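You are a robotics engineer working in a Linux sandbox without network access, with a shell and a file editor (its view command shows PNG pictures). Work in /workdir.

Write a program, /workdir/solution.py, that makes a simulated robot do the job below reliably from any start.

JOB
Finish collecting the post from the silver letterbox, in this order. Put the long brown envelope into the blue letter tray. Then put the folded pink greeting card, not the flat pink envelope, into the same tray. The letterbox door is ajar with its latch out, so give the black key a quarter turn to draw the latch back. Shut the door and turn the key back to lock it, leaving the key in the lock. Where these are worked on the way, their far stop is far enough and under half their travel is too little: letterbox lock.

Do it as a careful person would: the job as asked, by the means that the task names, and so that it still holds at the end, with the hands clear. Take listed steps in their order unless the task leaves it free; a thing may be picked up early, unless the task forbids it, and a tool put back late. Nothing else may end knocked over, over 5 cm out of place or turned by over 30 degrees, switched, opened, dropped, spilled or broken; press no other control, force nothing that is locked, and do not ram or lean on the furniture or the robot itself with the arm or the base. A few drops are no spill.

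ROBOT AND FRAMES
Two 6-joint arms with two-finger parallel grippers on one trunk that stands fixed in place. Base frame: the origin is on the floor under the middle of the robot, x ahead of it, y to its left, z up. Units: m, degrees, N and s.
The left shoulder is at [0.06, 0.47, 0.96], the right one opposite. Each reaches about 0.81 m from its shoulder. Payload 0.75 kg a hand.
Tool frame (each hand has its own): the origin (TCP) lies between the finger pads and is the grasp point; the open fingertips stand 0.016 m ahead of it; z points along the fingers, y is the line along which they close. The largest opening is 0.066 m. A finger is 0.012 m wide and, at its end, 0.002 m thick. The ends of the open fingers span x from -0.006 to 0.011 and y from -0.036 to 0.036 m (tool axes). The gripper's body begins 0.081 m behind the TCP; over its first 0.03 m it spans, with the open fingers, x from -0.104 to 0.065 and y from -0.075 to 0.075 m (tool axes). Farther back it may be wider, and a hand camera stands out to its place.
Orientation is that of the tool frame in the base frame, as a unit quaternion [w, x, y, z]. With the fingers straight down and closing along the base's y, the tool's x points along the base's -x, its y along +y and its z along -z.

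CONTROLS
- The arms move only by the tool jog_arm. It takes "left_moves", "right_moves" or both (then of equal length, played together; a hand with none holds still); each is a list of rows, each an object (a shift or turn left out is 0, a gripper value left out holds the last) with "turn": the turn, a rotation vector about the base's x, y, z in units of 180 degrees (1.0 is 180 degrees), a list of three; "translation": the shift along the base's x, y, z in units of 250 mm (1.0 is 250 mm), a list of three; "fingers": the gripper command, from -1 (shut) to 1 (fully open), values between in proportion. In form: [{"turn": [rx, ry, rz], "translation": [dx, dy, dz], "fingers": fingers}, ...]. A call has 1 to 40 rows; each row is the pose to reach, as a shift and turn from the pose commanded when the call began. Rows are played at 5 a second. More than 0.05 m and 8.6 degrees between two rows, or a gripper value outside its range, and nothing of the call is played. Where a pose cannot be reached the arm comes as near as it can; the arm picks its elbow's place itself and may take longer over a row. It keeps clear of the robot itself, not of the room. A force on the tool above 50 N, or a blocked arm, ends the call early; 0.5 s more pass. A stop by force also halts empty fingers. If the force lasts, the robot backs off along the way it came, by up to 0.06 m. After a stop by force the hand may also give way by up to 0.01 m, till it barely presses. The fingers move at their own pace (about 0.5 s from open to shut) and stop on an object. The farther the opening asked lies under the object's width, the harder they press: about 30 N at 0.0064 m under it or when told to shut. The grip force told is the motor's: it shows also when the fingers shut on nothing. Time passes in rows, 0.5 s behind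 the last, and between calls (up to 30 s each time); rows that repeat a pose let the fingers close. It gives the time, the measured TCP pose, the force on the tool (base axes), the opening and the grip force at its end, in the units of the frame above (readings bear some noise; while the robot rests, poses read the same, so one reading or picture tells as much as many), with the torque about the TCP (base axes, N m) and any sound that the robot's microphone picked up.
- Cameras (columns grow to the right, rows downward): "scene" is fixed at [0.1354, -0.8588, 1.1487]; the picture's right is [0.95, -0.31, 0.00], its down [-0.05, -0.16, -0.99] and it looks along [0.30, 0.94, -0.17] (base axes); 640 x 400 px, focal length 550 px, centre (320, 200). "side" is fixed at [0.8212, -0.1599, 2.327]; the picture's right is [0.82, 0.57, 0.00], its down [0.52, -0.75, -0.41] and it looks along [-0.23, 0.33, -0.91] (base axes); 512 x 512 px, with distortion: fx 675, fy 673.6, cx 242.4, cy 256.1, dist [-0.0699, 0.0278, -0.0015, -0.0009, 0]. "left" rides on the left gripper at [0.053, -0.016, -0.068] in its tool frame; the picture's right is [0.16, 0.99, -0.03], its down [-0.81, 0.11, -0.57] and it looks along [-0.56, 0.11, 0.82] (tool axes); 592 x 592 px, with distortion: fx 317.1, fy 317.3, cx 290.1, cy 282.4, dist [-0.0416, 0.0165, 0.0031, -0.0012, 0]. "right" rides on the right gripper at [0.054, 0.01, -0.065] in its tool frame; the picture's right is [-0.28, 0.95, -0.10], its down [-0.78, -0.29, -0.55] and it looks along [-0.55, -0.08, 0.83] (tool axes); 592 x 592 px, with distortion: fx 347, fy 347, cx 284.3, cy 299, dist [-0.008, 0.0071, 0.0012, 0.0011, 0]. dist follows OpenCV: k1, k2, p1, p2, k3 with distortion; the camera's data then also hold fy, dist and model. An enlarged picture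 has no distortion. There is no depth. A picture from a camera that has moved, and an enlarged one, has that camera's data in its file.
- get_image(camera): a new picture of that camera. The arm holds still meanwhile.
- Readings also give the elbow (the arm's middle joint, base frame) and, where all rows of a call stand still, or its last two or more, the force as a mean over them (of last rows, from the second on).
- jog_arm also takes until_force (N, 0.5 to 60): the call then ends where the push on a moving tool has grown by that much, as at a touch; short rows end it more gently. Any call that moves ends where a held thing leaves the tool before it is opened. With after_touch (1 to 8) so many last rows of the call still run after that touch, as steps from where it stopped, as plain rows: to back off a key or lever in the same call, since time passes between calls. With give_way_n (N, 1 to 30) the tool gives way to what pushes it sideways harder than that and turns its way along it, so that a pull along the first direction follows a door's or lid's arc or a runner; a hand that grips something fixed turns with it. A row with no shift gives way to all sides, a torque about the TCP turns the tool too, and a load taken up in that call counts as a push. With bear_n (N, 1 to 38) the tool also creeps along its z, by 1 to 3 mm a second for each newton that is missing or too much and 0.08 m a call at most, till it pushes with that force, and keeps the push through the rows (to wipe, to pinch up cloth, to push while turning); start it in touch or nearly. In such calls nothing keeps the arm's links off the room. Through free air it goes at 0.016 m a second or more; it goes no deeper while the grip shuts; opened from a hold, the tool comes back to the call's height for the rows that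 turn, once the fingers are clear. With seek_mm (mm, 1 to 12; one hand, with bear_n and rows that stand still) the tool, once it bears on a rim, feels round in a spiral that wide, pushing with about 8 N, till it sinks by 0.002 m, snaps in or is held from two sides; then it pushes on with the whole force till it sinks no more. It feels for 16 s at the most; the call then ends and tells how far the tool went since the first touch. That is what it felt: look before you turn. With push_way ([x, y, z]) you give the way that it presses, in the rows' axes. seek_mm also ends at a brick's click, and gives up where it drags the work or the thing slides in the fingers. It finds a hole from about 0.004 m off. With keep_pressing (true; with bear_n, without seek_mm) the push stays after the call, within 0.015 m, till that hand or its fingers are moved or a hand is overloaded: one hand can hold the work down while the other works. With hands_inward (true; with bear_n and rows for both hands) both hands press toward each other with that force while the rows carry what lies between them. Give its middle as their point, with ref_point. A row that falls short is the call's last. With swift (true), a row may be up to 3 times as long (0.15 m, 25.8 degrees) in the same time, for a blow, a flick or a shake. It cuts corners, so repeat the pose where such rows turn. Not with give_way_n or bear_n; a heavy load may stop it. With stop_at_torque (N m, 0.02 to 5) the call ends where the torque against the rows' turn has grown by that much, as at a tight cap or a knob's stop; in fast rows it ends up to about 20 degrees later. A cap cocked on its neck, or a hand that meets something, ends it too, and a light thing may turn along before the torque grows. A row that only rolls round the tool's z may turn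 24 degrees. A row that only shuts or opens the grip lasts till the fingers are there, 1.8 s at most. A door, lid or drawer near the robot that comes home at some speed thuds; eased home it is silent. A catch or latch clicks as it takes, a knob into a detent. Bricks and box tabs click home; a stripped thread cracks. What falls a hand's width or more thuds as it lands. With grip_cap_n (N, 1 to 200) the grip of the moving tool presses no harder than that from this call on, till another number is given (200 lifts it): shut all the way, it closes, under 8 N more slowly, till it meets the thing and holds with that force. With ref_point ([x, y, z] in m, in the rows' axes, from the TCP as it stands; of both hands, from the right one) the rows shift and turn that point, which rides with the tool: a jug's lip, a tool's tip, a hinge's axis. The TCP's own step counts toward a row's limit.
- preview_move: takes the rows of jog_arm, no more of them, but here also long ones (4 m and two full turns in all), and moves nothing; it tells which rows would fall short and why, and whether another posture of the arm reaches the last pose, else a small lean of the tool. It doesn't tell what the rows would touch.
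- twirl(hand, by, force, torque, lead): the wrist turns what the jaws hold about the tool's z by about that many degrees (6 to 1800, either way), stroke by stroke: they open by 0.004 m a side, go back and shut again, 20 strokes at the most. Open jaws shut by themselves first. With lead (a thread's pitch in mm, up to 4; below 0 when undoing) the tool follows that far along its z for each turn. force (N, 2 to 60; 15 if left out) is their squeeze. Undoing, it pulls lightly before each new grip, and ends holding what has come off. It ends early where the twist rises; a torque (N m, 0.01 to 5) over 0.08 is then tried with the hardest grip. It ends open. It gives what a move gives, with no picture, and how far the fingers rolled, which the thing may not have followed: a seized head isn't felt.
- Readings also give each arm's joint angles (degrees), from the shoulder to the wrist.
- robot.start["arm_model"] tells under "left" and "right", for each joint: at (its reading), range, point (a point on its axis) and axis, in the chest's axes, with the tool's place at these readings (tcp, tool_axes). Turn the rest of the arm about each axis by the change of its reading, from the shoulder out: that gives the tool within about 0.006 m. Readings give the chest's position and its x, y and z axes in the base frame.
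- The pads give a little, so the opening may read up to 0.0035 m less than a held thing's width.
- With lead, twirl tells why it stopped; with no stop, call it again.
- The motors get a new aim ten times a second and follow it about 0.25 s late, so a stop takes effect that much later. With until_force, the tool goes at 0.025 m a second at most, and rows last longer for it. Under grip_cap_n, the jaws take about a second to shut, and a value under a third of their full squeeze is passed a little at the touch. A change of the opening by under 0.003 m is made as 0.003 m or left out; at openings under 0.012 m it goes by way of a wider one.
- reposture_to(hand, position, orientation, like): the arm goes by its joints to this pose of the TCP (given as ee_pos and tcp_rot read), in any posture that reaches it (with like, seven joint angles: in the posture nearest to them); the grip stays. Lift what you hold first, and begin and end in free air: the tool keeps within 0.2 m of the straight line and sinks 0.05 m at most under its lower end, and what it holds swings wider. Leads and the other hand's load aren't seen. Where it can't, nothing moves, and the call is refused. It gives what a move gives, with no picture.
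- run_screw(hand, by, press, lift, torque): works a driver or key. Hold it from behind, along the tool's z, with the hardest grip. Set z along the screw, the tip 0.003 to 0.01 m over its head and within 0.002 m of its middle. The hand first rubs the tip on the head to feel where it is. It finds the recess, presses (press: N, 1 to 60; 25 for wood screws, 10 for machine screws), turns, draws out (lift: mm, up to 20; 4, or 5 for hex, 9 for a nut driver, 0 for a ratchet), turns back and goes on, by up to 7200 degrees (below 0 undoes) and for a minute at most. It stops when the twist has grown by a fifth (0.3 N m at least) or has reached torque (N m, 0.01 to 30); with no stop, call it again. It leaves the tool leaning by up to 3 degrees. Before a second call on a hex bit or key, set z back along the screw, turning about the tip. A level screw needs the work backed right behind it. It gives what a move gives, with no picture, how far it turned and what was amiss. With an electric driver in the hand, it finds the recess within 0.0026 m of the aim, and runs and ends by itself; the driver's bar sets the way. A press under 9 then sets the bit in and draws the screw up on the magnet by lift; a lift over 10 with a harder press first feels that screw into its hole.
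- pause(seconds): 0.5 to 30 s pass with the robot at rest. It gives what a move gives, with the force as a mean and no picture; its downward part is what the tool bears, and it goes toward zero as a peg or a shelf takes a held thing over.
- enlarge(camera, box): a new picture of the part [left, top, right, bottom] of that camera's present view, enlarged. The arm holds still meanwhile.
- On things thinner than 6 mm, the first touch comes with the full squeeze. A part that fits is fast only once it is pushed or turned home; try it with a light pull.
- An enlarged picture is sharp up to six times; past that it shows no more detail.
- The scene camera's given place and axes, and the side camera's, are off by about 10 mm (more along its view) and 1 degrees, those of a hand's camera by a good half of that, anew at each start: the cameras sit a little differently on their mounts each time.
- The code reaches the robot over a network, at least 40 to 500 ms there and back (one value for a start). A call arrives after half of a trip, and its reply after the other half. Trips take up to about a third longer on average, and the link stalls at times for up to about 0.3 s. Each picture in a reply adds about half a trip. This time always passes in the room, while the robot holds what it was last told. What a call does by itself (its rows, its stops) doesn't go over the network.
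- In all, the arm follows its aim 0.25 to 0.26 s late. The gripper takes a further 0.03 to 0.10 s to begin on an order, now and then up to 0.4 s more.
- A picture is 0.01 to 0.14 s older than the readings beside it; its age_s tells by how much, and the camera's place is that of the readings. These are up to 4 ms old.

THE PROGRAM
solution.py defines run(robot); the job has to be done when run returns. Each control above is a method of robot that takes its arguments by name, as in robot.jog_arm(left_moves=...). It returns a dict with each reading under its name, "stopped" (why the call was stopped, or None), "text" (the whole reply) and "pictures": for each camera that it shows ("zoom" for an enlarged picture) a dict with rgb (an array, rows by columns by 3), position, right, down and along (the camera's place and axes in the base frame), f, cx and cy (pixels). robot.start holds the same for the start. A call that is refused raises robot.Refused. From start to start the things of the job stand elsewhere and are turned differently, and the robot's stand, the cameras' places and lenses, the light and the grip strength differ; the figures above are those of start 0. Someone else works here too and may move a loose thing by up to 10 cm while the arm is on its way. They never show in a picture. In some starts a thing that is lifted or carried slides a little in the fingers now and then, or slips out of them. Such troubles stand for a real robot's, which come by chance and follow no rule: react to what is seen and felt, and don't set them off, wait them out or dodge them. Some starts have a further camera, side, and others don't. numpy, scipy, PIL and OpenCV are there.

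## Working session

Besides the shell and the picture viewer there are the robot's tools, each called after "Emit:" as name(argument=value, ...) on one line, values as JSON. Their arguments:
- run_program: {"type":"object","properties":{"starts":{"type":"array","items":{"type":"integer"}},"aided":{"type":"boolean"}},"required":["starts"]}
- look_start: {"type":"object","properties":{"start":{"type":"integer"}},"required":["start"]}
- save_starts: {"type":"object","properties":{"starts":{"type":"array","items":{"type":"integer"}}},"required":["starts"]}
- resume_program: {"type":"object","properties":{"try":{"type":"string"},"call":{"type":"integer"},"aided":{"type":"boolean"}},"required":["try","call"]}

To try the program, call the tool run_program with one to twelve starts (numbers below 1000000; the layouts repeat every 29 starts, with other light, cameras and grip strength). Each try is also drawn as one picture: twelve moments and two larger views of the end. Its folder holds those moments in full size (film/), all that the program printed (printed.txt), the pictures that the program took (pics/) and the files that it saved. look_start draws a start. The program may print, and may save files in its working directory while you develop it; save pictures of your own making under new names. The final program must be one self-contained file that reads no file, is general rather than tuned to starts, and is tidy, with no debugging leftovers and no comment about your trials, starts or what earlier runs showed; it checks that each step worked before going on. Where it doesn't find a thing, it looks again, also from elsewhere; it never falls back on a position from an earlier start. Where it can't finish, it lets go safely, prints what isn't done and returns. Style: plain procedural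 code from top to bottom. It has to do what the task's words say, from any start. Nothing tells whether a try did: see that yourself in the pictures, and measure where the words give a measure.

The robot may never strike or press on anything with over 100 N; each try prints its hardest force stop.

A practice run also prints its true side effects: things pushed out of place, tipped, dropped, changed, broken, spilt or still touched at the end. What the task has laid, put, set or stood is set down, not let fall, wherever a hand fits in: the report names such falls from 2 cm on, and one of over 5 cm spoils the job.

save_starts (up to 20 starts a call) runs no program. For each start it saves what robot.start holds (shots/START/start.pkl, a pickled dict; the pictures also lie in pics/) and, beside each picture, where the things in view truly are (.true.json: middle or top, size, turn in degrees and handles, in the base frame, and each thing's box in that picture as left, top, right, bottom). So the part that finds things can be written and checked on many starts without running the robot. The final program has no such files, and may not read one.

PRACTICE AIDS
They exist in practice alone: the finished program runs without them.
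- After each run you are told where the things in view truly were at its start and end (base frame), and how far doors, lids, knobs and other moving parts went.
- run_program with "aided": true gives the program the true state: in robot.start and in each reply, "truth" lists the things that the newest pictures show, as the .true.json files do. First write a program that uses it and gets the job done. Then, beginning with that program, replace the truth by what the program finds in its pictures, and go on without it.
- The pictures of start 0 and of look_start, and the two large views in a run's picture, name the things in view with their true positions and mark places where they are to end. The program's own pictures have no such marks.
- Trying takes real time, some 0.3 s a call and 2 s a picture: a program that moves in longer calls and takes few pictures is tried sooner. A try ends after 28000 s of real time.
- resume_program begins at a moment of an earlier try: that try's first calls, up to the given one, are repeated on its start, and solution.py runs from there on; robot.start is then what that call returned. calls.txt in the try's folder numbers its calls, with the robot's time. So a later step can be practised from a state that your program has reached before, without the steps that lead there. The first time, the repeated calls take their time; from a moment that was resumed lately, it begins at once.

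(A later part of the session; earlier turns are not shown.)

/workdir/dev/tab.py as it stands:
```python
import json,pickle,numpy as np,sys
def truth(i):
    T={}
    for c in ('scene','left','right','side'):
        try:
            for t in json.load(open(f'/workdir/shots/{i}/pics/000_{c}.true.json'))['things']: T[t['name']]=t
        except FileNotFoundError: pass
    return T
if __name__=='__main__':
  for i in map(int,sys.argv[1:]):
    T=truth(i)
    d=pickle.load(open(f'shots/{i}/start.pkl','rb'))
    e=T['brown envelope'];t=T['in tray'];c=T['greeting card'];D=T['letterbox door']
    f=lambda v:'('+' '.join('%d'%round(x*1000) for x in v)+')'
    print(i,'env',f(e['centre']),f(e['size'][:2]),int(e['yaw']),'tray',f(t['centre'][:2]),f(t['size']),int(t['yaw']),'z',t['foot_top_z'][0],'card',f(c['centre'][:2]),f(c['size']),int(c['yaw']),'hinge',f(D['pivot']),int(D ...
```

View /workdir/tmp/a.png

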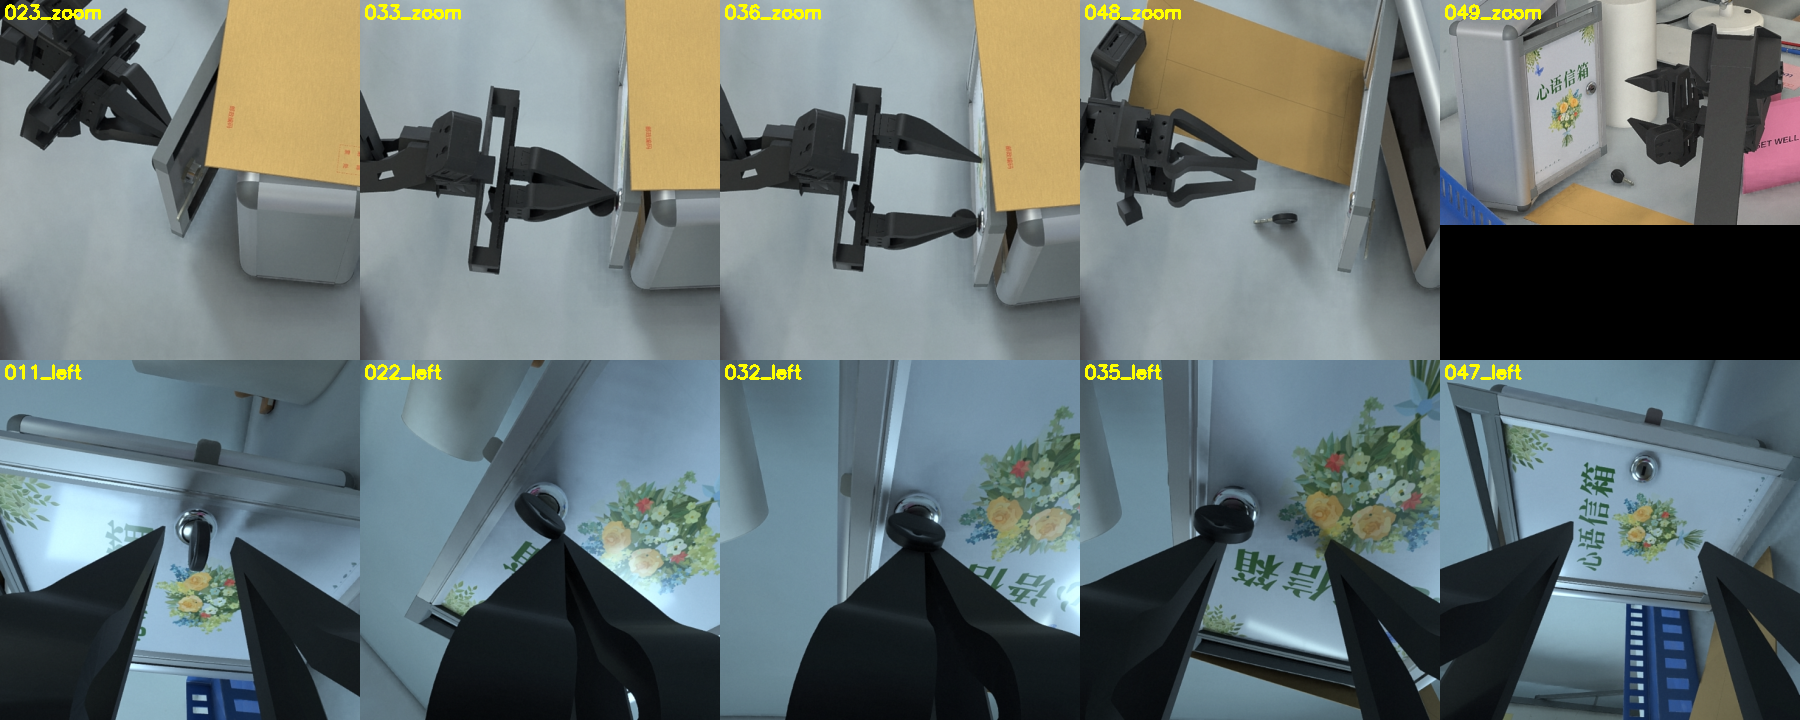

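```bash
cd /workdir && ls . src dev runs && cat src/p1_arm.py
```

```text
.:
dev
pics
runs
shots
solution.py
src
start0
tmp

dev:
a1.py
a2.py
a3.py
a4.py
a5.py
a6.py
a7.py
a8.py
cam.py
e1.py
e2.py
e3.py
e4.py
e5.py
e6.py
e7.py
exp.py
geo.py
kin.py
lib.py
mont.py
tab.py
x.py

runs:
003_start4
004_start4
005_start4
006_start0
006_start16
006_start17
006_start18
006_start6
007_start12
007_start4
007_start8
007_start9
008_start7
009_start17

src:
p1_arm.py
p2_shapes.py
p3_see.py
"""Put the brown envelope and the pink card into the blue tray, then shut and lock the letterbox.

Poses are 4 x 4 matrices, lengths are metres and angles degrees.
"""
import itertools

import cv2
import numpy as np
from scipy.ndimage import map_coordinates
from scipy.optimize import least_squares
from scipy.spatial.transform import Rotation

# ---------------------------------------------------------------- frames

X, Y, Z = 0, 1, 2


def turn(axis, degrees):
    """Rotation about a coordinate axis; an array of angles gives an array of poses."""
    angle = np.radians(degrees)
    pose = np.tile(np.eye(4), np.shape(angle) + (1, 1))
    i, j = (axis + 1) % 3, (axis + 2) % 3
    pose[..., i, i] = pose[..., j, j] = np.cos(angle)
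    pose[..., j, i] = np.sin(angle)
    pose[..., i, j] = -pose[..., j, i]
    return pose


def shift(x=0.0, y=0.0, z=0.0):
    offset = np.stack(np.broadcast_arrays(x, y, z), axis=-1)
    pose = np.tile(np.eye(4), offset.shape[:-1] + (1, 1))
    pose[..., :3, 3] = offset
    return pose


def nudge(six):
    """Pose from a shift and a rotation vector in radians."""
    pose = np.eye(4)
    pose[:3, :3] = cv2.Rodrigues(np.array(six[3:], float))[0]
    pose[:3, 3] = six[:3]
    return pose


def inverse(pose):
    return np.linalg.inv(pose)


def apply(pose, points):
    return np.asarray(points, float) @ pose[:3, :3].T + pose[:3, 3]


def heading(vector):
    return np.degrees(np.arctan2(vector[1], vector[0]))


def wrap(degrees, period=360):
    return (degrees + period / 2) % period - period / 2


def difference(start, end):
    """Shift and rotation vector, in base axes, that lead from one pose to another."""
    rotation = Rotation.from_matrix(end[:3, :3] @ start[:3, :3].T)
    return end[:3, 3] - start[:3, 3], rotation.as_rotvec(degrees=True)


def between(start, end, step=0.015):
    """Poses along the straight way from start (left out) to end."""
    move, spin = difference(start, end)
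    count = int(max(np.linalg.norm(move) / step, np.linalg.norm(spin) / 6)) + 1
    poses = np.tile(start, (count, 1, 1))
    part = np.arange(1, count + 1)[:, None] / count
    poses[:, :3, :3] = Rotation.from_rotvec(part * spin, degrees=True).as_matrix() @ start[:3, :3]
    poses[:, :3, 3] += part * move
    return poses


def pointing(yaw, pitch, roll):
    """Tool orientation: fingers heading yaw, dipped by pitch; at roll 0 the camera hangs below."""
    return turn(Z, yaw) @ turn(Y, 90 + np.asarray(pitch)) @ turn(Z, roll)


# ---------------------------------------------------------------- kinematics

HANDS = ("left", "right")
OTHER = {"left": "right", "right": "left"}
SHOULDER = {"left": np.array([0.06, 0.47, 0.96]), "right": np.array([0.06, -0.47, 0.96])}
JOINT_SIGN = {"left": np.array([-1, 1, 1, -1, 1, -1]), "right": np.ones(6)}
UPPER_ARM, FOREARM, WRIST_TO_TCP, ELBOW_OFFSET = 0.3059, 0.3, 0.1997, 11.23
JOINT_LOW = np.array([-170, -75, 22, -171, -102, -171])
JOINT_HIGH = np.array([170, 69, 165, 171, 123, 171])
FULL_OPENING = 0.066


def link_poses(hand, joints):
    """Frames of upper arm (at the shoulder), forearm (at the elbow) and tool; z runs along each."""
    q = np.moveaxis(np.asarray(joints, float), -1, 0)
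    upper = shift(*SHOULDER[hand]) @ turn(Z, q[0]) @ turn(Y, q[1] + ELBOW_OFFSET)
    fore = upper @ shift(z=UPPER_ARM) @ turn(Y, q[2] - ELBOW_OFFSET)
    wrist = fore @ shift(z=FOREARM) @ turn(Z, q[3]) @ turn(Y, q[4]) @ turn(Z, q[5])
    return upper, fore, wrist @ shift(z=WRIST_TO_TCP)


def tool_pose(hand, joints):
    return link_poses(hand, joints)[2]


def joints_for(hand, poses, bend):
    """Joint angles for tool poses, with the wrist bent the way of bend (+1 or -1)."""
    wrist = poses[..., :3, 3] - WRIST_TO_TCP * poses[..., :3, 2] - SHOULDER[hand]
    x, y, z = np.moveaxis(wrist, -1, 0)
    cosine = (x * x + y * y + z * z - UPPER_ARM**2 - FOREARM**2) / (2 * UPPER_ARM * FOREARM)
    elbow = np.arccos(np.clip(cosine, -1, 1))
    lean = np.arctan2(np.hypot(x, y), z)
    lean = lean - np.arctan2(FOREARM * np.sin(elbow), UPPER_ARM + FOREARM * np.cos(elbow))
    waist, lean, elbow = np.degrees([np.arctan2(y, x), lean, elbow])
    m = turn(Y, -lean - elbow) @ turn(Z, -waist) @ poses
    angles = np.degrees([np.arctan2(bend * m[..., 1, 2], bend * m[..., 0, 2]),
                         bend * np.arccos(np.clip(m[..., 2, 2], -1, 1)),
                         np.arctan2(bend * m[..., 2, 1], -bend * m[..., 2, 0])])
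    return np.stack([waist, lean - ELBOW_OFFSET, elbow + ELBOW_OFFSET, *angles], axis=-1)


def joint_margin(joints):
    """Degrees left to the nearest joint limit or to a straight wrist."""
    to_limit = np.minimum(joints - JOINT_LOW, JOINT_HIGH - joints).min(axis=-1)
    return np.minimum(to_limit, np.abs(joints[..., 4]) - 8)


# ---------------------------------------------------------------- moving

arms = {}


def take_readings(reply):
    for hand in HANDS:
        w, x, y, z = reply[hand + "_tcp_rot"]
        pose = shift(*reply[hand + "_ee_pos"])
        pose[:3, :3] = Rotation.from_quat([x, y, z, w]).as_matrix()
        joints = np.delete(reply[hand + "_joint angles"], 2) * JOINT_SIGN[hand]
        finer = joints_for(hand, pose, 1 if joints[4] > 0 else -1)
        if np.abs(finer - joints).max() < 0.7:
            joints = finer
        arm = arms.setdefault(hand, {"aim": pose, "aim_joints": joints, "goal": joints,
                                     "way": np.ones(6), "trim": np.zeros((2, 6)), "load": None})
        arm.update(pose=pose, joints=joints, opening=reply[hand + "_grip_width"],
                   force=np.array(reply[hand + "_contact_force"]))


def joint_lag(joints, way):
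    """How far the soft joints rest from their command, by weight and by friction against way."""
    elbow_load = 0.4 + 4.0 * np.sin(np.radians(joints[1] + joints[2]))
    shoulder_load = elbow_load + 6.6 * np.sin(np.radians(joints[1] + ELBOW_OFFSET))
    sag = [0, 0.12 + 0.172 * shoulder_load, 0.125 * elbow_load - 0.15, 0, 0, 0]
    friction = [0.2, 0.52 + 0.088 * abs(shoulder_load), 0.2 + 0.06 * elbow_load, 0.23, 0.29, 0.2]
    return sag - way * friction


def subdivide(hand, start, end, step, angle):
    """Joint angles from start (left out) to end, so close that the tool moves by step and angle."""
    probe = tool_pose(hand, np.linspace(start, end, 9))
    moves = np.linalg.norm(np.diff(probe[:, :3, 3], axis=0), axis=1)
    traces = np.einsum("nij,nij->n", probe[1:, :3, :3], probe[:-1, :3, :3])
    spins = np.degrees(np.arccos(np.clip((traces - 1) / 2, -1, 1)))
    count = max(8 * moves.max() / step, 8 * spins.max() / angle, np.abs(end - start).max() / angle)
    return list(np.linspace(start, end, int(count) + 2)[1:])


def play(robot, hand, commands, opening=None, **options):
    """Send joint commands as tool rows. Returns the last reply."""
    arm = arms[hand]
    for first in range(0, len(commands), 40):
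        chunk = commands[first:first + 40]
        rows = []
        for pose in tool_pose(hand, chunk):
            move, spin = difference(arm["aim"], pose)
            rows.append({"translation": (move / 0.25).tolist(), "turn": (spin / 180).tolist()})
            if opening is not None:
                rows[-1]["fingers"] = float(2 * opening / FULL_OPENING - 1)
        reply = robot.jog_arm(**{hand + "_moves": rows}, **options)
        take_readings(reply)
        if reply["stopped"]:
            arm.update(aim=arm["pose"], aim_joints=arm["joints"], goal=arm["joints"])
            break
        arm.update(aim=pose, aim_joints=chunk[-1])
    return reply


def follow(robot, hand, path, step=0.035, opening=None, learn=True, **options):
    """Move through joint angles, commanding ahead of them by the joints' lag."""
    arm = arms[hand]
    start = previous = arm["joints"]
    commands = [arm["aim_joints"]]
    for corner in path:
        for joints in subdivide(hand, previous, corner, step, min(7.5, 3 + 200 * step)):
            arm["way"] = np.where(np.abs(joints - previous) > 0.07, np.sign(joints - previous), arm["way"])
            trim = arm["trim"][(arm["way"] > 0).astype(int), range(6)]
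            command = joints - joint_lag(joints, arm["way"]) - trim
            commands += subdivide(hand, commands[-1], command, 0.048, 8.3)
            previous = joints
    arm["goal"] = previous
    reply = play(robot, hand, commands[1:], opening, **options)
    if learn and not reply["stopped"]:
        miss = np.clip(arm["joints"] - previous, -0.6, 0.6) * (np.abs(previous - start) > 0.07)
        arm["trim"][(arm["way"] > 0).astype(int), range(6)] += 0.5 * miss
        arm["trim"] = np.clip(arm["trim"] + 0.15 * miss, -2, 2)
    return reply


def glide(robot, hand, poses, step=0.015, **options):
    """Move the tool straight through the poses, keeping the wrist's bend."""
    way = [arms[hand]["pose"]]
    for pose in np.reshape(poses, (-1, 4, 4)):
        way.extend(between(way[-1], pose, step))
    path = joints_for(hand, np.array(way[1:]), np.sign(arms[hand]["joints"][4]))
    path = np.unwrap(np.vstack([arms[hand]["joints"], path]), period=360, axis=0)[1:]
    return follow(robot, hand, np.clip(path, JOINT_LOW - 2, JOINT_HIGH + 1), 1.2 * step, **options)


def settle(robot, hand, pose, tolerance=0.0015):
    """Go to a pose in free air and correct until the readings agree with it."""
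    for _ in range(5):
        move, spin = difference(arms[hand]["pose"], pose)
        if np.linalg.norm(move) < tolerance and np.linalg.norm(spin) < 1.5:
            break
        glide(robot, hand, pose)


def set_opening(robot, hand, opening, **options):
    return play(robot, hand, [arms[hand]["aim_joints"]] * 2, opening, **options)
```

```bash
cd /workdir && cat src/p2_shapes.py && cat src/p3_see.py && cat dev/x.py dev/e7.py dev/lib.py
```

```text
# ---------------------------------------------------------------- shapes
# Sizes are nominal; the cameras measure the factor scene["scale"] that they are multiplied by.

BOX_HEIGHT = 0.28
BOX_HALF = np.array([0.048, 0.103, 0.14])  # x runs into the box, y towards the hinge
BOX_HINGE = np.array([-0.0428, 0.0823, -0.003])  # from the box's middle, level with the lock
ENVELOPE_LENGTH, ENVELOPE_WIDTH = 0.22, 0.115
TRAY_LENGTH, TRAY_WIDTH, TRAY_HEIGHT = 0.3305, 0.2445, 0.062
CARD_HEIGHT, CARD_WIDTH, CARD_SPREAD = 0.1415, 0.1015, 15.5

# The door's frame has its origin where the lock's axis meets the panel; x runs into the box.
DOOR_HINGE = np.array([0.002, 0.1388, 0.0])
KEY_BOW = np.array([-0.015, 0.0, 0.0])

# The picture on the door, by how much blue light its inks take: leaves, lettering and a bouquet.
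PRINT_CELL, PRINT_LEFT, PRINT_TOP, PRINT_SHADES = 0.003, 0.126, 0.0945, " .:-=+*#%@"
DOOR_PRINT = """
|+++*+#+*.                            .:-++==+|
|++++++=*                             :*+=+===|
|=++==+:=.                            ::==*+=+|
|=+=+==:--                            =---=-==|
|-==+-::                                .:.=--|
|:.:=. =                                +  :-=|
|=:-.  .                                :  -: |
|=  -                                      .- |
|   :  .                                   -  |
|      ....                                   |
|      :..                                    |
|                                             |
|                                             |
|                                             |
|                                             |
|                                             |
|        .     .     -   := .=    .* .=- .    |
|        +.    :*.:#::   =+  %:-  -*+=#+==    |
|      .:=*    .* -%-:   #:::::-. =.#:::#     |
|      :#.-    == -*=*  .@:.::--   ++.-:=:    |
|     --#   +  -*:++=*= :%:.::--  :%*=%:++    |
|     *-#  .=+ -* :..:   #:.:.::  :@#-%-++    |
|    =*:#  +-* -#-#.:%   #:++ =*  =#+%@-*+    |
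|    ...%--%:  -#.%.:%   #:++.=*  .+= #:++    |
|       =**=    . =..:   = :: :.   -: =.-:    |
|                                             |
|                          ::                 |
|                          --.                |
|                     ...::--    .            |
|                   .:--=+-==: ...            |
|                 -=--=+**+++=--:             |
|              .  :===-=*#++*+=-.: :.         |
|              .::-=*+**=**+++*+=:--:         |
|              ::=-++=##+=+++*#*=-=:          |
|              .:=-=++#**-*#**#*+--           |
|             ::-=*##+**++*+**+++=-           |
|             .--=#%#*=+*+*+**#***:           |
|             .=:*#%*-  +-:=-==+++=.          |
|            ..+=*##=: .-:+-:=++==-           |
|            :-=-++*=:.-. =*+-*=++-.          |
|           :-===++=+=== .-+-=##++-:.         |
|            :.-+*++**#*--*+-=*#+-.:.         |
|             :.:=+===%#*###++**=-            |
|             :   +==+%+=*%##-=-.             |
|                 :.:-#*=+**+-.               |
|                      *%=+-:-.               |
|                      .+    -.               |
|                     ..:   .-.               |
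|                       .                     |
|                     .-*:                    |
|                    -=#*++.                  |
|                   .-+**===                  |
|                    -=*+=-=                  |
|                   .-:+=---                  |
|                   ..:=-...                  |
|                      .                      |
"""


def box_corners(low, high):
    return np.array(list(itertools.product(*zip(low, high))))


def wall(start, end, height):
    return np.array([[*start, 0], [*end, 0], [*end, height], [*start, height]])


def tray_parts():
    """Floor and walls; the side towards +x is low between two corner stubs."""
    x, y = TRAY_LENGTH / 2, TRAY_WIDTH / 2
    rim = [(x, y - 0.025), (x, y), (-x, y), (-x, -y), (x, -y), (x, 0.025 - y)]
    walls = [wall(a, b, TRAY_HEIGHT) for a, b in zip(rim, rim[1:])]
    return walls + [box_corners((-x, -y, 0), (x, y, 0.01))]


def card_parts():
    """Two leaves standing on their lower edges; they open towards +x."""
    x, y = CARD_WIDTH * turn(Z, CARD_SPREAD)[:2, 0]
    return [wall((-x / 2, 0), (x / 2, side * y), CARD_HEIGHT) for side in (-1, 1)]


def finger_parts(opening, whole=False):
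    """The fingers' tips, or the whole fingers, in the tool frame."""
    points = [(-2.6, 0, 16), (7.3, 0, 16), (-2.6, 1.5, 16), (7.3, 1.5, 16),
              (-14.7, 3.2, -20), (12, 3.2, -20), (-12, 16.6, -20), (14.8, 16.6, -20)]
    if whole:
        points += [(-32, 4, -70), (-32, 36, -70), (22, 4, -55), (22, 34, -50)]
    points = np.array(points) / 1000 + [0, opening / 2, 0]
    return [points, points * [1, -1, 1]]


# Each shape is a list of convex parts, given by their corners.
SHAPES = {
    "envelope": [box_corners((-ENVELOPE_WIDTH / 2, -ENVELOPE_LENGTH / 2, 0),
                             (ENVELOPE_WIDTH / 2, ENVELOPE_LENGTH / 2, 0))[::2]],
    "tray": tray_parts(),
    "card": card_parts(),
}


# ---------------------------------------------------------------- pictures

scene = {"scale": 1.0}
mounts = {hand: np.eye(4) for hand in HANDS}  # each hand camera's true place, from its given one

# Middle of the hue, its range to either side, and the least saturation.
COLOURS = {"envelope": (38, 13, 0.36), "tray": (222, 24, 0.38), "card": (340, 21, 0.22)}


def make_view(picture, camera):
    """An undistorted picture with its camera's data."""
    rgb = np.ascontiguousarray(picture["rgb"], np.uint8)
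    lens = np.array([[picture["f"], 0, picture["cx"]],
                     [0, picture.get("fy", picture["f"]), picture["cy"]], [0, 0, 1]])
    bend = np.array(picture.get("dist", np.zeros(5)), float)
    maps = cv2.initUndistortRectifyMap(lens, bend, None, lens, rgb.shape[1::-1], cv2.CV_32FC1)
    given = shift(*picture["position"])
    axes = np.transpose([picture["right"], picture["down"], picture["along"]])
    given[:3, :3] = Rotation.from_matrix(axes).as_matrix()
    view = {"camera": camera, "lens": lens, "given": given, "pose": given,
            "rgb": cv2.remap(rgb, *maps, cv2.INTER_LINEAR, borderMode=cv2.BORDER_REPLICATE),
            "border": cv2.remap(np.ones(rgb.shape[:2], np.uint8), *maps, cv2.INTER_NEAREST) == 0}
    view["smooth"] = cv2.GaussianBlur(view["rgb"].astype(np.float32), (0, 0), 0.9)
    view["blind"] = view["border"]
    if camera in HANDS:
        arm = arms[camera]
        view.update(tool=arm["pose"], joints=arm["joints"], opening=arm["opening"])
        mount_view(view)
    return view


def mount_view(view):
    """Put a hand's view at its camera's true place and blank out the fingers."""
    view["pose"] = view["given"] @ mounts[view["camera"]]
    fingers = silhouette(view, view["tool"], finger_parts(view["opening"], whole=True))
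    view["blind"] = view["border"] | grow(fingers, 4)


def take_view(robot, camera):
    return make_view(robot.get_image(camera=camera)["pictures"][camera], camera)


def project(view, points):
    seen = (points - view["pose"][:3, 3]) @ view["pose"][:3, :3]
    lens = view["lens"]
    return seen[..., :2] / np.maximum(seen[..., 2:], 0.004) * lens[[0, 1], [0, 1]] + lens[:2, 2]


def rays(view, pixels):
    pixels = np.atleast_2d(pixels)
    return np.c_[pixels, np.ones(len(pixels))] @ inverse(view["lens"]).T @ view["pose"][:3, :3].T


def sample(image, pixels, outside=0.0):
    """Image values at a two-dimensional array of pixel positions."""
    return cv2.remap(image.astype(np.float32, copy=False), np.clip(pixels, -9, 9999).astype(np.float32),
                     None, cv2.INTER_LINEAR, borderValue=outside)


def grow(mask, pixels):
    disc = cv2.getStructuringElement(cv2.MORPH_ELLIPSE, (2 * pixels + 1,) * 2)
    return cv2.dilate(mask.astype(np.uint8), disc) > 0


def silhouette(view, pose, parts):
    mask = np.zeros(view["rgb"].shape[:2], np.uint8)
    for part in parts:
        pixels = np.clip(project(view, apply(pose, part)), -20000, 20000)
        cv2.fillPoly(mask, [cv2.convexHull(np.round(pixels).astype(np.int32))], 1)
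    return mask > 0


def outline(view, pose, parts, spacing=8):
    """Points of a shape that lie on its outline in the view, with the outward normals there."""
    pixels = [project(view, apply(pose, part)).astype(np.float32) for part in parts]
    hulls = [cv2.convexHull(corners, returnPoints=False).ravel() for corners in pixels]
    points, normals = [], []
    for part, corners, hull in zip(parts, pixels, hulls):
        for a, b in zip(hull, np.roll(hull, -1)):
            edge = corners[b] - corners[a]
            length = np.hypot(*edge)
            if length < 5:
                continue
            normal = np.array([edge[1], -edge[0]]) / length
            count = int(np.clip(length / spacing, 2, 20))
            on_edge = np.linspace(part[a], part[b], count + 2)[1:-1]
            for point, beside in zip(on_edge, project(view, apply(pose, on_edge)) + 2 * normal):
                beside = (float(beside[0]), float(beside[1]))
                if all(cv2.pointPolygonTest(c[h], beside, False) < 0 for c, h in zip(pixels, hulls)):
                    points.append(point)
                    normals.append(normal)
    return np.reshape(points, (-1, 3)), np.reshape(normals, (-1, 2))


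def edge_misses(view, pose, match):
    """Pixels by which matched points miss their edges."""
    points, pixels, normals = match
    return ((project(view, apply(pose, points)) - pixels) * normals).sum(axis=1)


def soften(misses, knee=1.0):
    """Residuals whose squares grow only slowly for outliers."""
    return np.sign(misses) * knee * np.sqrt(np.log1p((misses / knee) ** 2))


def calibrate_mount(views):
    """Find a hand camera's true place from the outline of its open fingers."""
    view = dict(views[0], pose=views[0]["given"])
    light = np.mean([np.log(v["smooth"].max(axis=2) + 15) for v in views], axis=0)
    tips = finger_parts(view["opening"])
    spread = np.array([0.005] * 3 + [0.008] * 3)

    def fingers_at(error):
        return view["given"] @ inverse(view["given"] @ nudge(error * spread)) @ view["tool"]

    def refine(error):
        for reach in (24, 12, 6, 3, 1.5):
            points, normals = outline(view, fingers_at(error), tips, spacing=5)
            points, normals = points[points[:, 2] > -0.015], normals[points[:, 2] > -0.015]
            across = normals[:, None]
            line = project(view, apply(fingers_at(error), points))[:, None]
            line = line + np.arange(-reach, reach + 0.1, 0.25)[:, None] * across
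            rise = sample(light, line + across) - sample(light, line - across)
            match = points, line[range(len(line)), rise.argmax(axis=1)], normals
            weight = np.clip(rise.max(axis=1) / 0.15, 0, 1)
            error = least_squares(lambda e: np.r_[
                weight * soften(edge_misses(view, fingers_at(e), match), reach / 3), 0.7 * e], error).x
        return weight.mean(), error

    seeds = [(0, 0, 0)] + list(itertools.product((-1.5, 1.5), repeat=3))
    quality, error = max((refine(np.r_[seed, 0, 0, 0.0]) for seed in seeds), key=lambda fit: fit[0])
    mounts[view["camera"]] = nudge(error * spread)
    for each in views:
        mount_view(each)
    return quality


# ---------------------------------------------------------------- the door

def print_template():
    rows = [[PRINT_SHADES.index(cell) for cell in row[1:-1]] for row in DOOR_PRINT.strip().split("\n")]
    return cv2.resize(np.float32(rows) / 12.5, None, fx=2, fy=2, interpolation=cv2.INTER_CUBIC)


def print_points(cells):
    """Door-frame points of template pixels (column, row)."""
    across, down = np.moveaxis((cells + 0.5) * PRINT_CELL / 2, -1, 0)
    return scene["scale"] * np.stack([0 * across, PRINT_LEFT - across, PRINT_TOP - down], axis=-1)


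def flatten_door(view, door, size, margin):
    """The door's ink as seen from straight ahead, and where it can be seen."""
    width, height = size[1] + 2 * margin, size[0] + 2 * margin
    cells = np.stack(np.meshgrid(np.arange(3 * width), np.arange(3 * height)), axis=-1)
    pixels = project(view, apply(door, print_points((cells - 1) / 3 - margin)))
    key = scene["scale"] * box_corners((-0.027, -0.013, -0.012), (0, 0.013, 0.012))
    hidden = view["blind"] | silhouette(view, door, [key])
    blue = cv2.resize(sample(view["rgb"][..., 2], pixels), (width, height), interpolation=cv2.INTER_AREA)
    seen = cv2.resize(sample(hidden, pixels, 1.0), (width, height), interpolation=cv2.INTER_AREA) == 0
    white = cv2.morphologyEx(cv2.blur(blue, (3, 3)) * seen, cv2.MORPH_DILATE, np.ones((37, 37)))
    white = cv2.GaussianBlur(white * seen, (0, 0), 8) / (cv2.GaussianBlur(np.float32(seen), (0, 0), 8) + 1e-6)
    return np.float32(np.clip(1 - blue / (white + 1), 0, 1) * seen), seen


def match_door(view, door, margin):
    """Match the door's print near a guessed pose. Returns the match and its correlation."""
    template = print_template()
    ink, seen = flatten_door(view, door, template.shape, margin)
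    weight = np.float32(seen)

    def detail(image, weight, fine):
        near, wide = (cv2.GaussianBlur(image * weight, (0, 0), size)
                      / (cv2.GaussianBlur(weight, (0, 0), size) + 1e-3) for size in (fine, 9))
        return (near - wide) * weight

    blur = 2.0 if margin > 20 else 1.0
    wanted, found = detail(template, np.ones_like(template), 0.8 * blur), detail(ink, weight, blur)
    corner = cv2.minMaxLoc(cv2.matchTemplate(found, wanted, cv2.TM_CCORR))[3]
    warp = np.float32([[1, 0, corner[0]], [0, 1, corner[1]], [0, 0, 1]])
    try:
        if margin > 20:
            quality, warp[:2] = cv2.findTransformECC(wanted, found, warp[:2].copy(), cv2.MOTION_AFFINE,
                                                     (3, 40, 1e-4), np.uint8(seen), 1)
        else:
            quality, warp = cv2.findTransformECC(wanted, found, warp, cv2.MOTION_HOMOGRAPHY,
                                                 (3, 60, 1e-5), np.uint8(seen), 1)
    except cv2.error:
        return None, 0.0
    cells = 6.0 * np.argwhere(cv2.blur(template, (5, 5))[::6, ::6] > 0.12)[:, ::-1]
    moved = cv2.perspectiveTransform(cells[None], warp)
    visible = sample(seen, moved)[0] > 0.9
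    if visible.sum() < 25:
        return None, 0.0
    pixels = project(view, apply(door, print_points(moved[0, visible] - margin)))
    points = print_points(cells[visible])
    return (points.repeat(2, axis=0), pixels.repeat(2, axis=0), np.tile(np.eye(2), (len(points), 1))), quality


def fit_pose(sightings, pose, knee, noise, height=None):
    """Pose that best explains (view, match) pairs, for a thing that stands about upright."""
    def misses(change):
        moved = pose @ nudge(change)
        seen = [soften(edge_misses(view, moved, match), knee) / noise for view, match in sightings]
        level = 0 if height is None else (moved[2, 3] - height) / 0.012
        return np.r_[np.concatenate(seen), moved[2, :2] / 0.05, level, change[:3] / 0.1, change[5] / 0.5]

    return pose @ nudge(least_squares(misses, np.zeros(6), x_scale=0.01, max_nfev=30).x)


def find_door(view, door):
    """The door's pose, its match and the quality of that match, starting from a guess."""
    for margin in (40, 22, 4, 4):
        match, quality = match_door(view, door, margin)
        if match is None:
            break
        door = fit_pose([(view, match)], door, knee=50.0, noise=6.0 if margin > 20 else 1.5)
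    return door, match, quality

import pickle
LOG=[]
np.set_printoptions(precision=1,suppress=True,linewidth=200)
def show(tag,h,r=None,name=None):
    a=arms[h]; d,s=difference(tool_pose(h,a['goal']),a['pose'])
    t=things(r).get(name,{}) if r and 'truth' in r else {}
    print(tag,'p',a['pose'][:3,3]*1000,'err',d*1000,'F',a['force'],'w',a['opening'],(r['stopped'] or '') if r else '',[l for l in r['text'].split('\n') if 'ound' in l or 'heard' in l] or '' if r else '',{k:t[k] for k in ('centre','yaw','tilt','foot_top_z','now') if k in t} or '')
def things(r): return {t['name']:t for t in r['truth']}
def pic(robot,c):
    r=robot.get_image(camera=c); r['arms']={h:dict(a) for h,a in arms.items()}; LOG.append(r); return r
def zoom_at(robot,c,P,size):
    k=robot.start['pictures'][c]; d=np.array(P)-k['position']; z=d@k['along']
    u=k['cx']+k['f']*(d@k['right'])/z; v=k['cy']+k['f']*(d@k['down'])/z; a=min(190,k['f']*size/z/2)
    H,W=k['rgb'].shape[:2]; u=np.clip(u,a,W-a);v=np.clip(v,a,H-a)
    return robot.enlarge(camera=c,box=[int(b) for b in (u-a,v-a,u+a,v+a)])
def save(): pickle.dump(LOG,open('log.pkl','wb'))
def st(tag,h,r):
    T=things(r); show(tag,h,r); print('     lock',T.get('letterbox lock',{}).get('now'),'door',T['letterbox door']['now'],'box',[T.get('letterbox',{}).get(k) for k in ('centre','yaw','tilt')],'key out',np.linalg.norm(np.array(T['black key']['centre'])-T['letterbox lock']['pivot']).round(4) if 'black key' in T and 'letterbox lock' in T else '','T',r.get(h+'_wrist_torque'))
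def run(robot):
    take_readings(robot.start); T=things(robot.start); h='left'
    s=scene['scale']=T['in tray']['size'][1]/0.3305; D=T['letterbox door']
    yaw=heading(np.array(D['pivot'])-D['handles'][0])-heading(DOOR_HINGE-KEY_BOW)
    door=shift(*D['handles'][0])@turn(Z,yaw)@shift(*(-KEY_BOW*s))
    V=[make_view(robot.start['pictures'][h],h)]
    def at(door,back=0,twist=0,swing=0):
        return door@shift(*DOOR_HINGE*s)@turn(Z,swing)@shift(*-DOOR_HINGE*s)@turn(X,twist)@shift(*KEY_BOW*s)@pointing(0,0,-90)@shift(-0.0025,0,-0.013-back)
    follow(robot,h,[joints_for(h,shift(z=0.15)@at(door,0.06),-1)]); show('up',h); print(arms[h]['joints'])
    glide(robot,h,at(door,0.05))
    V.append(take_view(robot,h)); print(calibrate_mount(V))
    door,m,q=find_door(V[-1],door); print(q,door[:3,3]*1000)
    settle(robot,h,at(door,0.02)); door,m,q=find_door(take_view(robot,h),door); print(q,door[:3,3]*1000)
    r=set_opening(robot,h,0.035)
    settle(robot,h,at(door)); show('at',h); door,m,q=find_door(take_view(robot,h),door); print(q,door[:3,3]*1000)
    settle(robot,h,at(door))
    r=set_opening(robot,h,0); st('grip',h,r); pic(robot,h); zoom_at(robot,'side',door[:3,3],0.3)
    for a in (30,60,90):
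        r=glide(robot,h,at(door,0,a),learn=False); st(f'turn {a}',h,r)
    pic(robot,h); zoom_at(robot,'side',door[:3,3],0.3)
    for a in (10,20,23,25,27,29):
        r=glide(robot,h,at(door,0,90,a),step=0.006,learn=False); st(f'swing {a}',h,r)
    pic(robot,h); zoom_at(robot,'side',door[:3,3],0.3)
    r=set_opening(robot,h,0.05); st('open',h,r); pic(robot,h); zoom_at(robot,'side',door[:3,3],0.3)
    r=robot.pause(seconds=3); st('pause',h,r)
    r=set_opening(robot,h,0); st('grip',h,r)
    for a in (60,30,0,-8):
        r=glide(robot,h,at(door,0,a,29),learn=False); st(f'turn {a}',h,r)
    r=set_opening(robot,h,0.066); st('open',h,r)
    r=glide(robot,h,at(door,0.06,0,25)); st('back',h,r)
    pic(robot,h); zoom_at(robot,'side',door[:3,3],0.3); zoom_at(robot,'scene',door[:3,3],0.35)
import glob,pickle,sys,time
sys.path.insert(0,'/workdir/dev')
from mont import mont
from tab import truth
for _f in sorted(glob.glob('/workdir/src/p*.py')): exec(compile(open(_f).read(),_f,'exec'))
np.set_printoptions(precision=1,suppress=True,linewidth=200)
def start(i): return pickle.load(open(f'/workdir/shots/{i}/start.pkl','rb'))
def true_door(T):
    s=T['in tray']['size'][1]/0.3305; D=T['letterbox door']
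    yaw=heading(np.array(D['pivot'])-D['handles'][0])-heading(DOOR_HINGE-KEY_BOW)
    return shift(*D['handles'][0])@turn(Z,yaw)@shift(*(-KEY_BOW*s))
def six(a,b):
    d=inverse(a)@b; return np.r_[d[:3,3]*1000,Rotation.from_matrix(d[:3,:3]).as_rotvec(degrees=True)]
```

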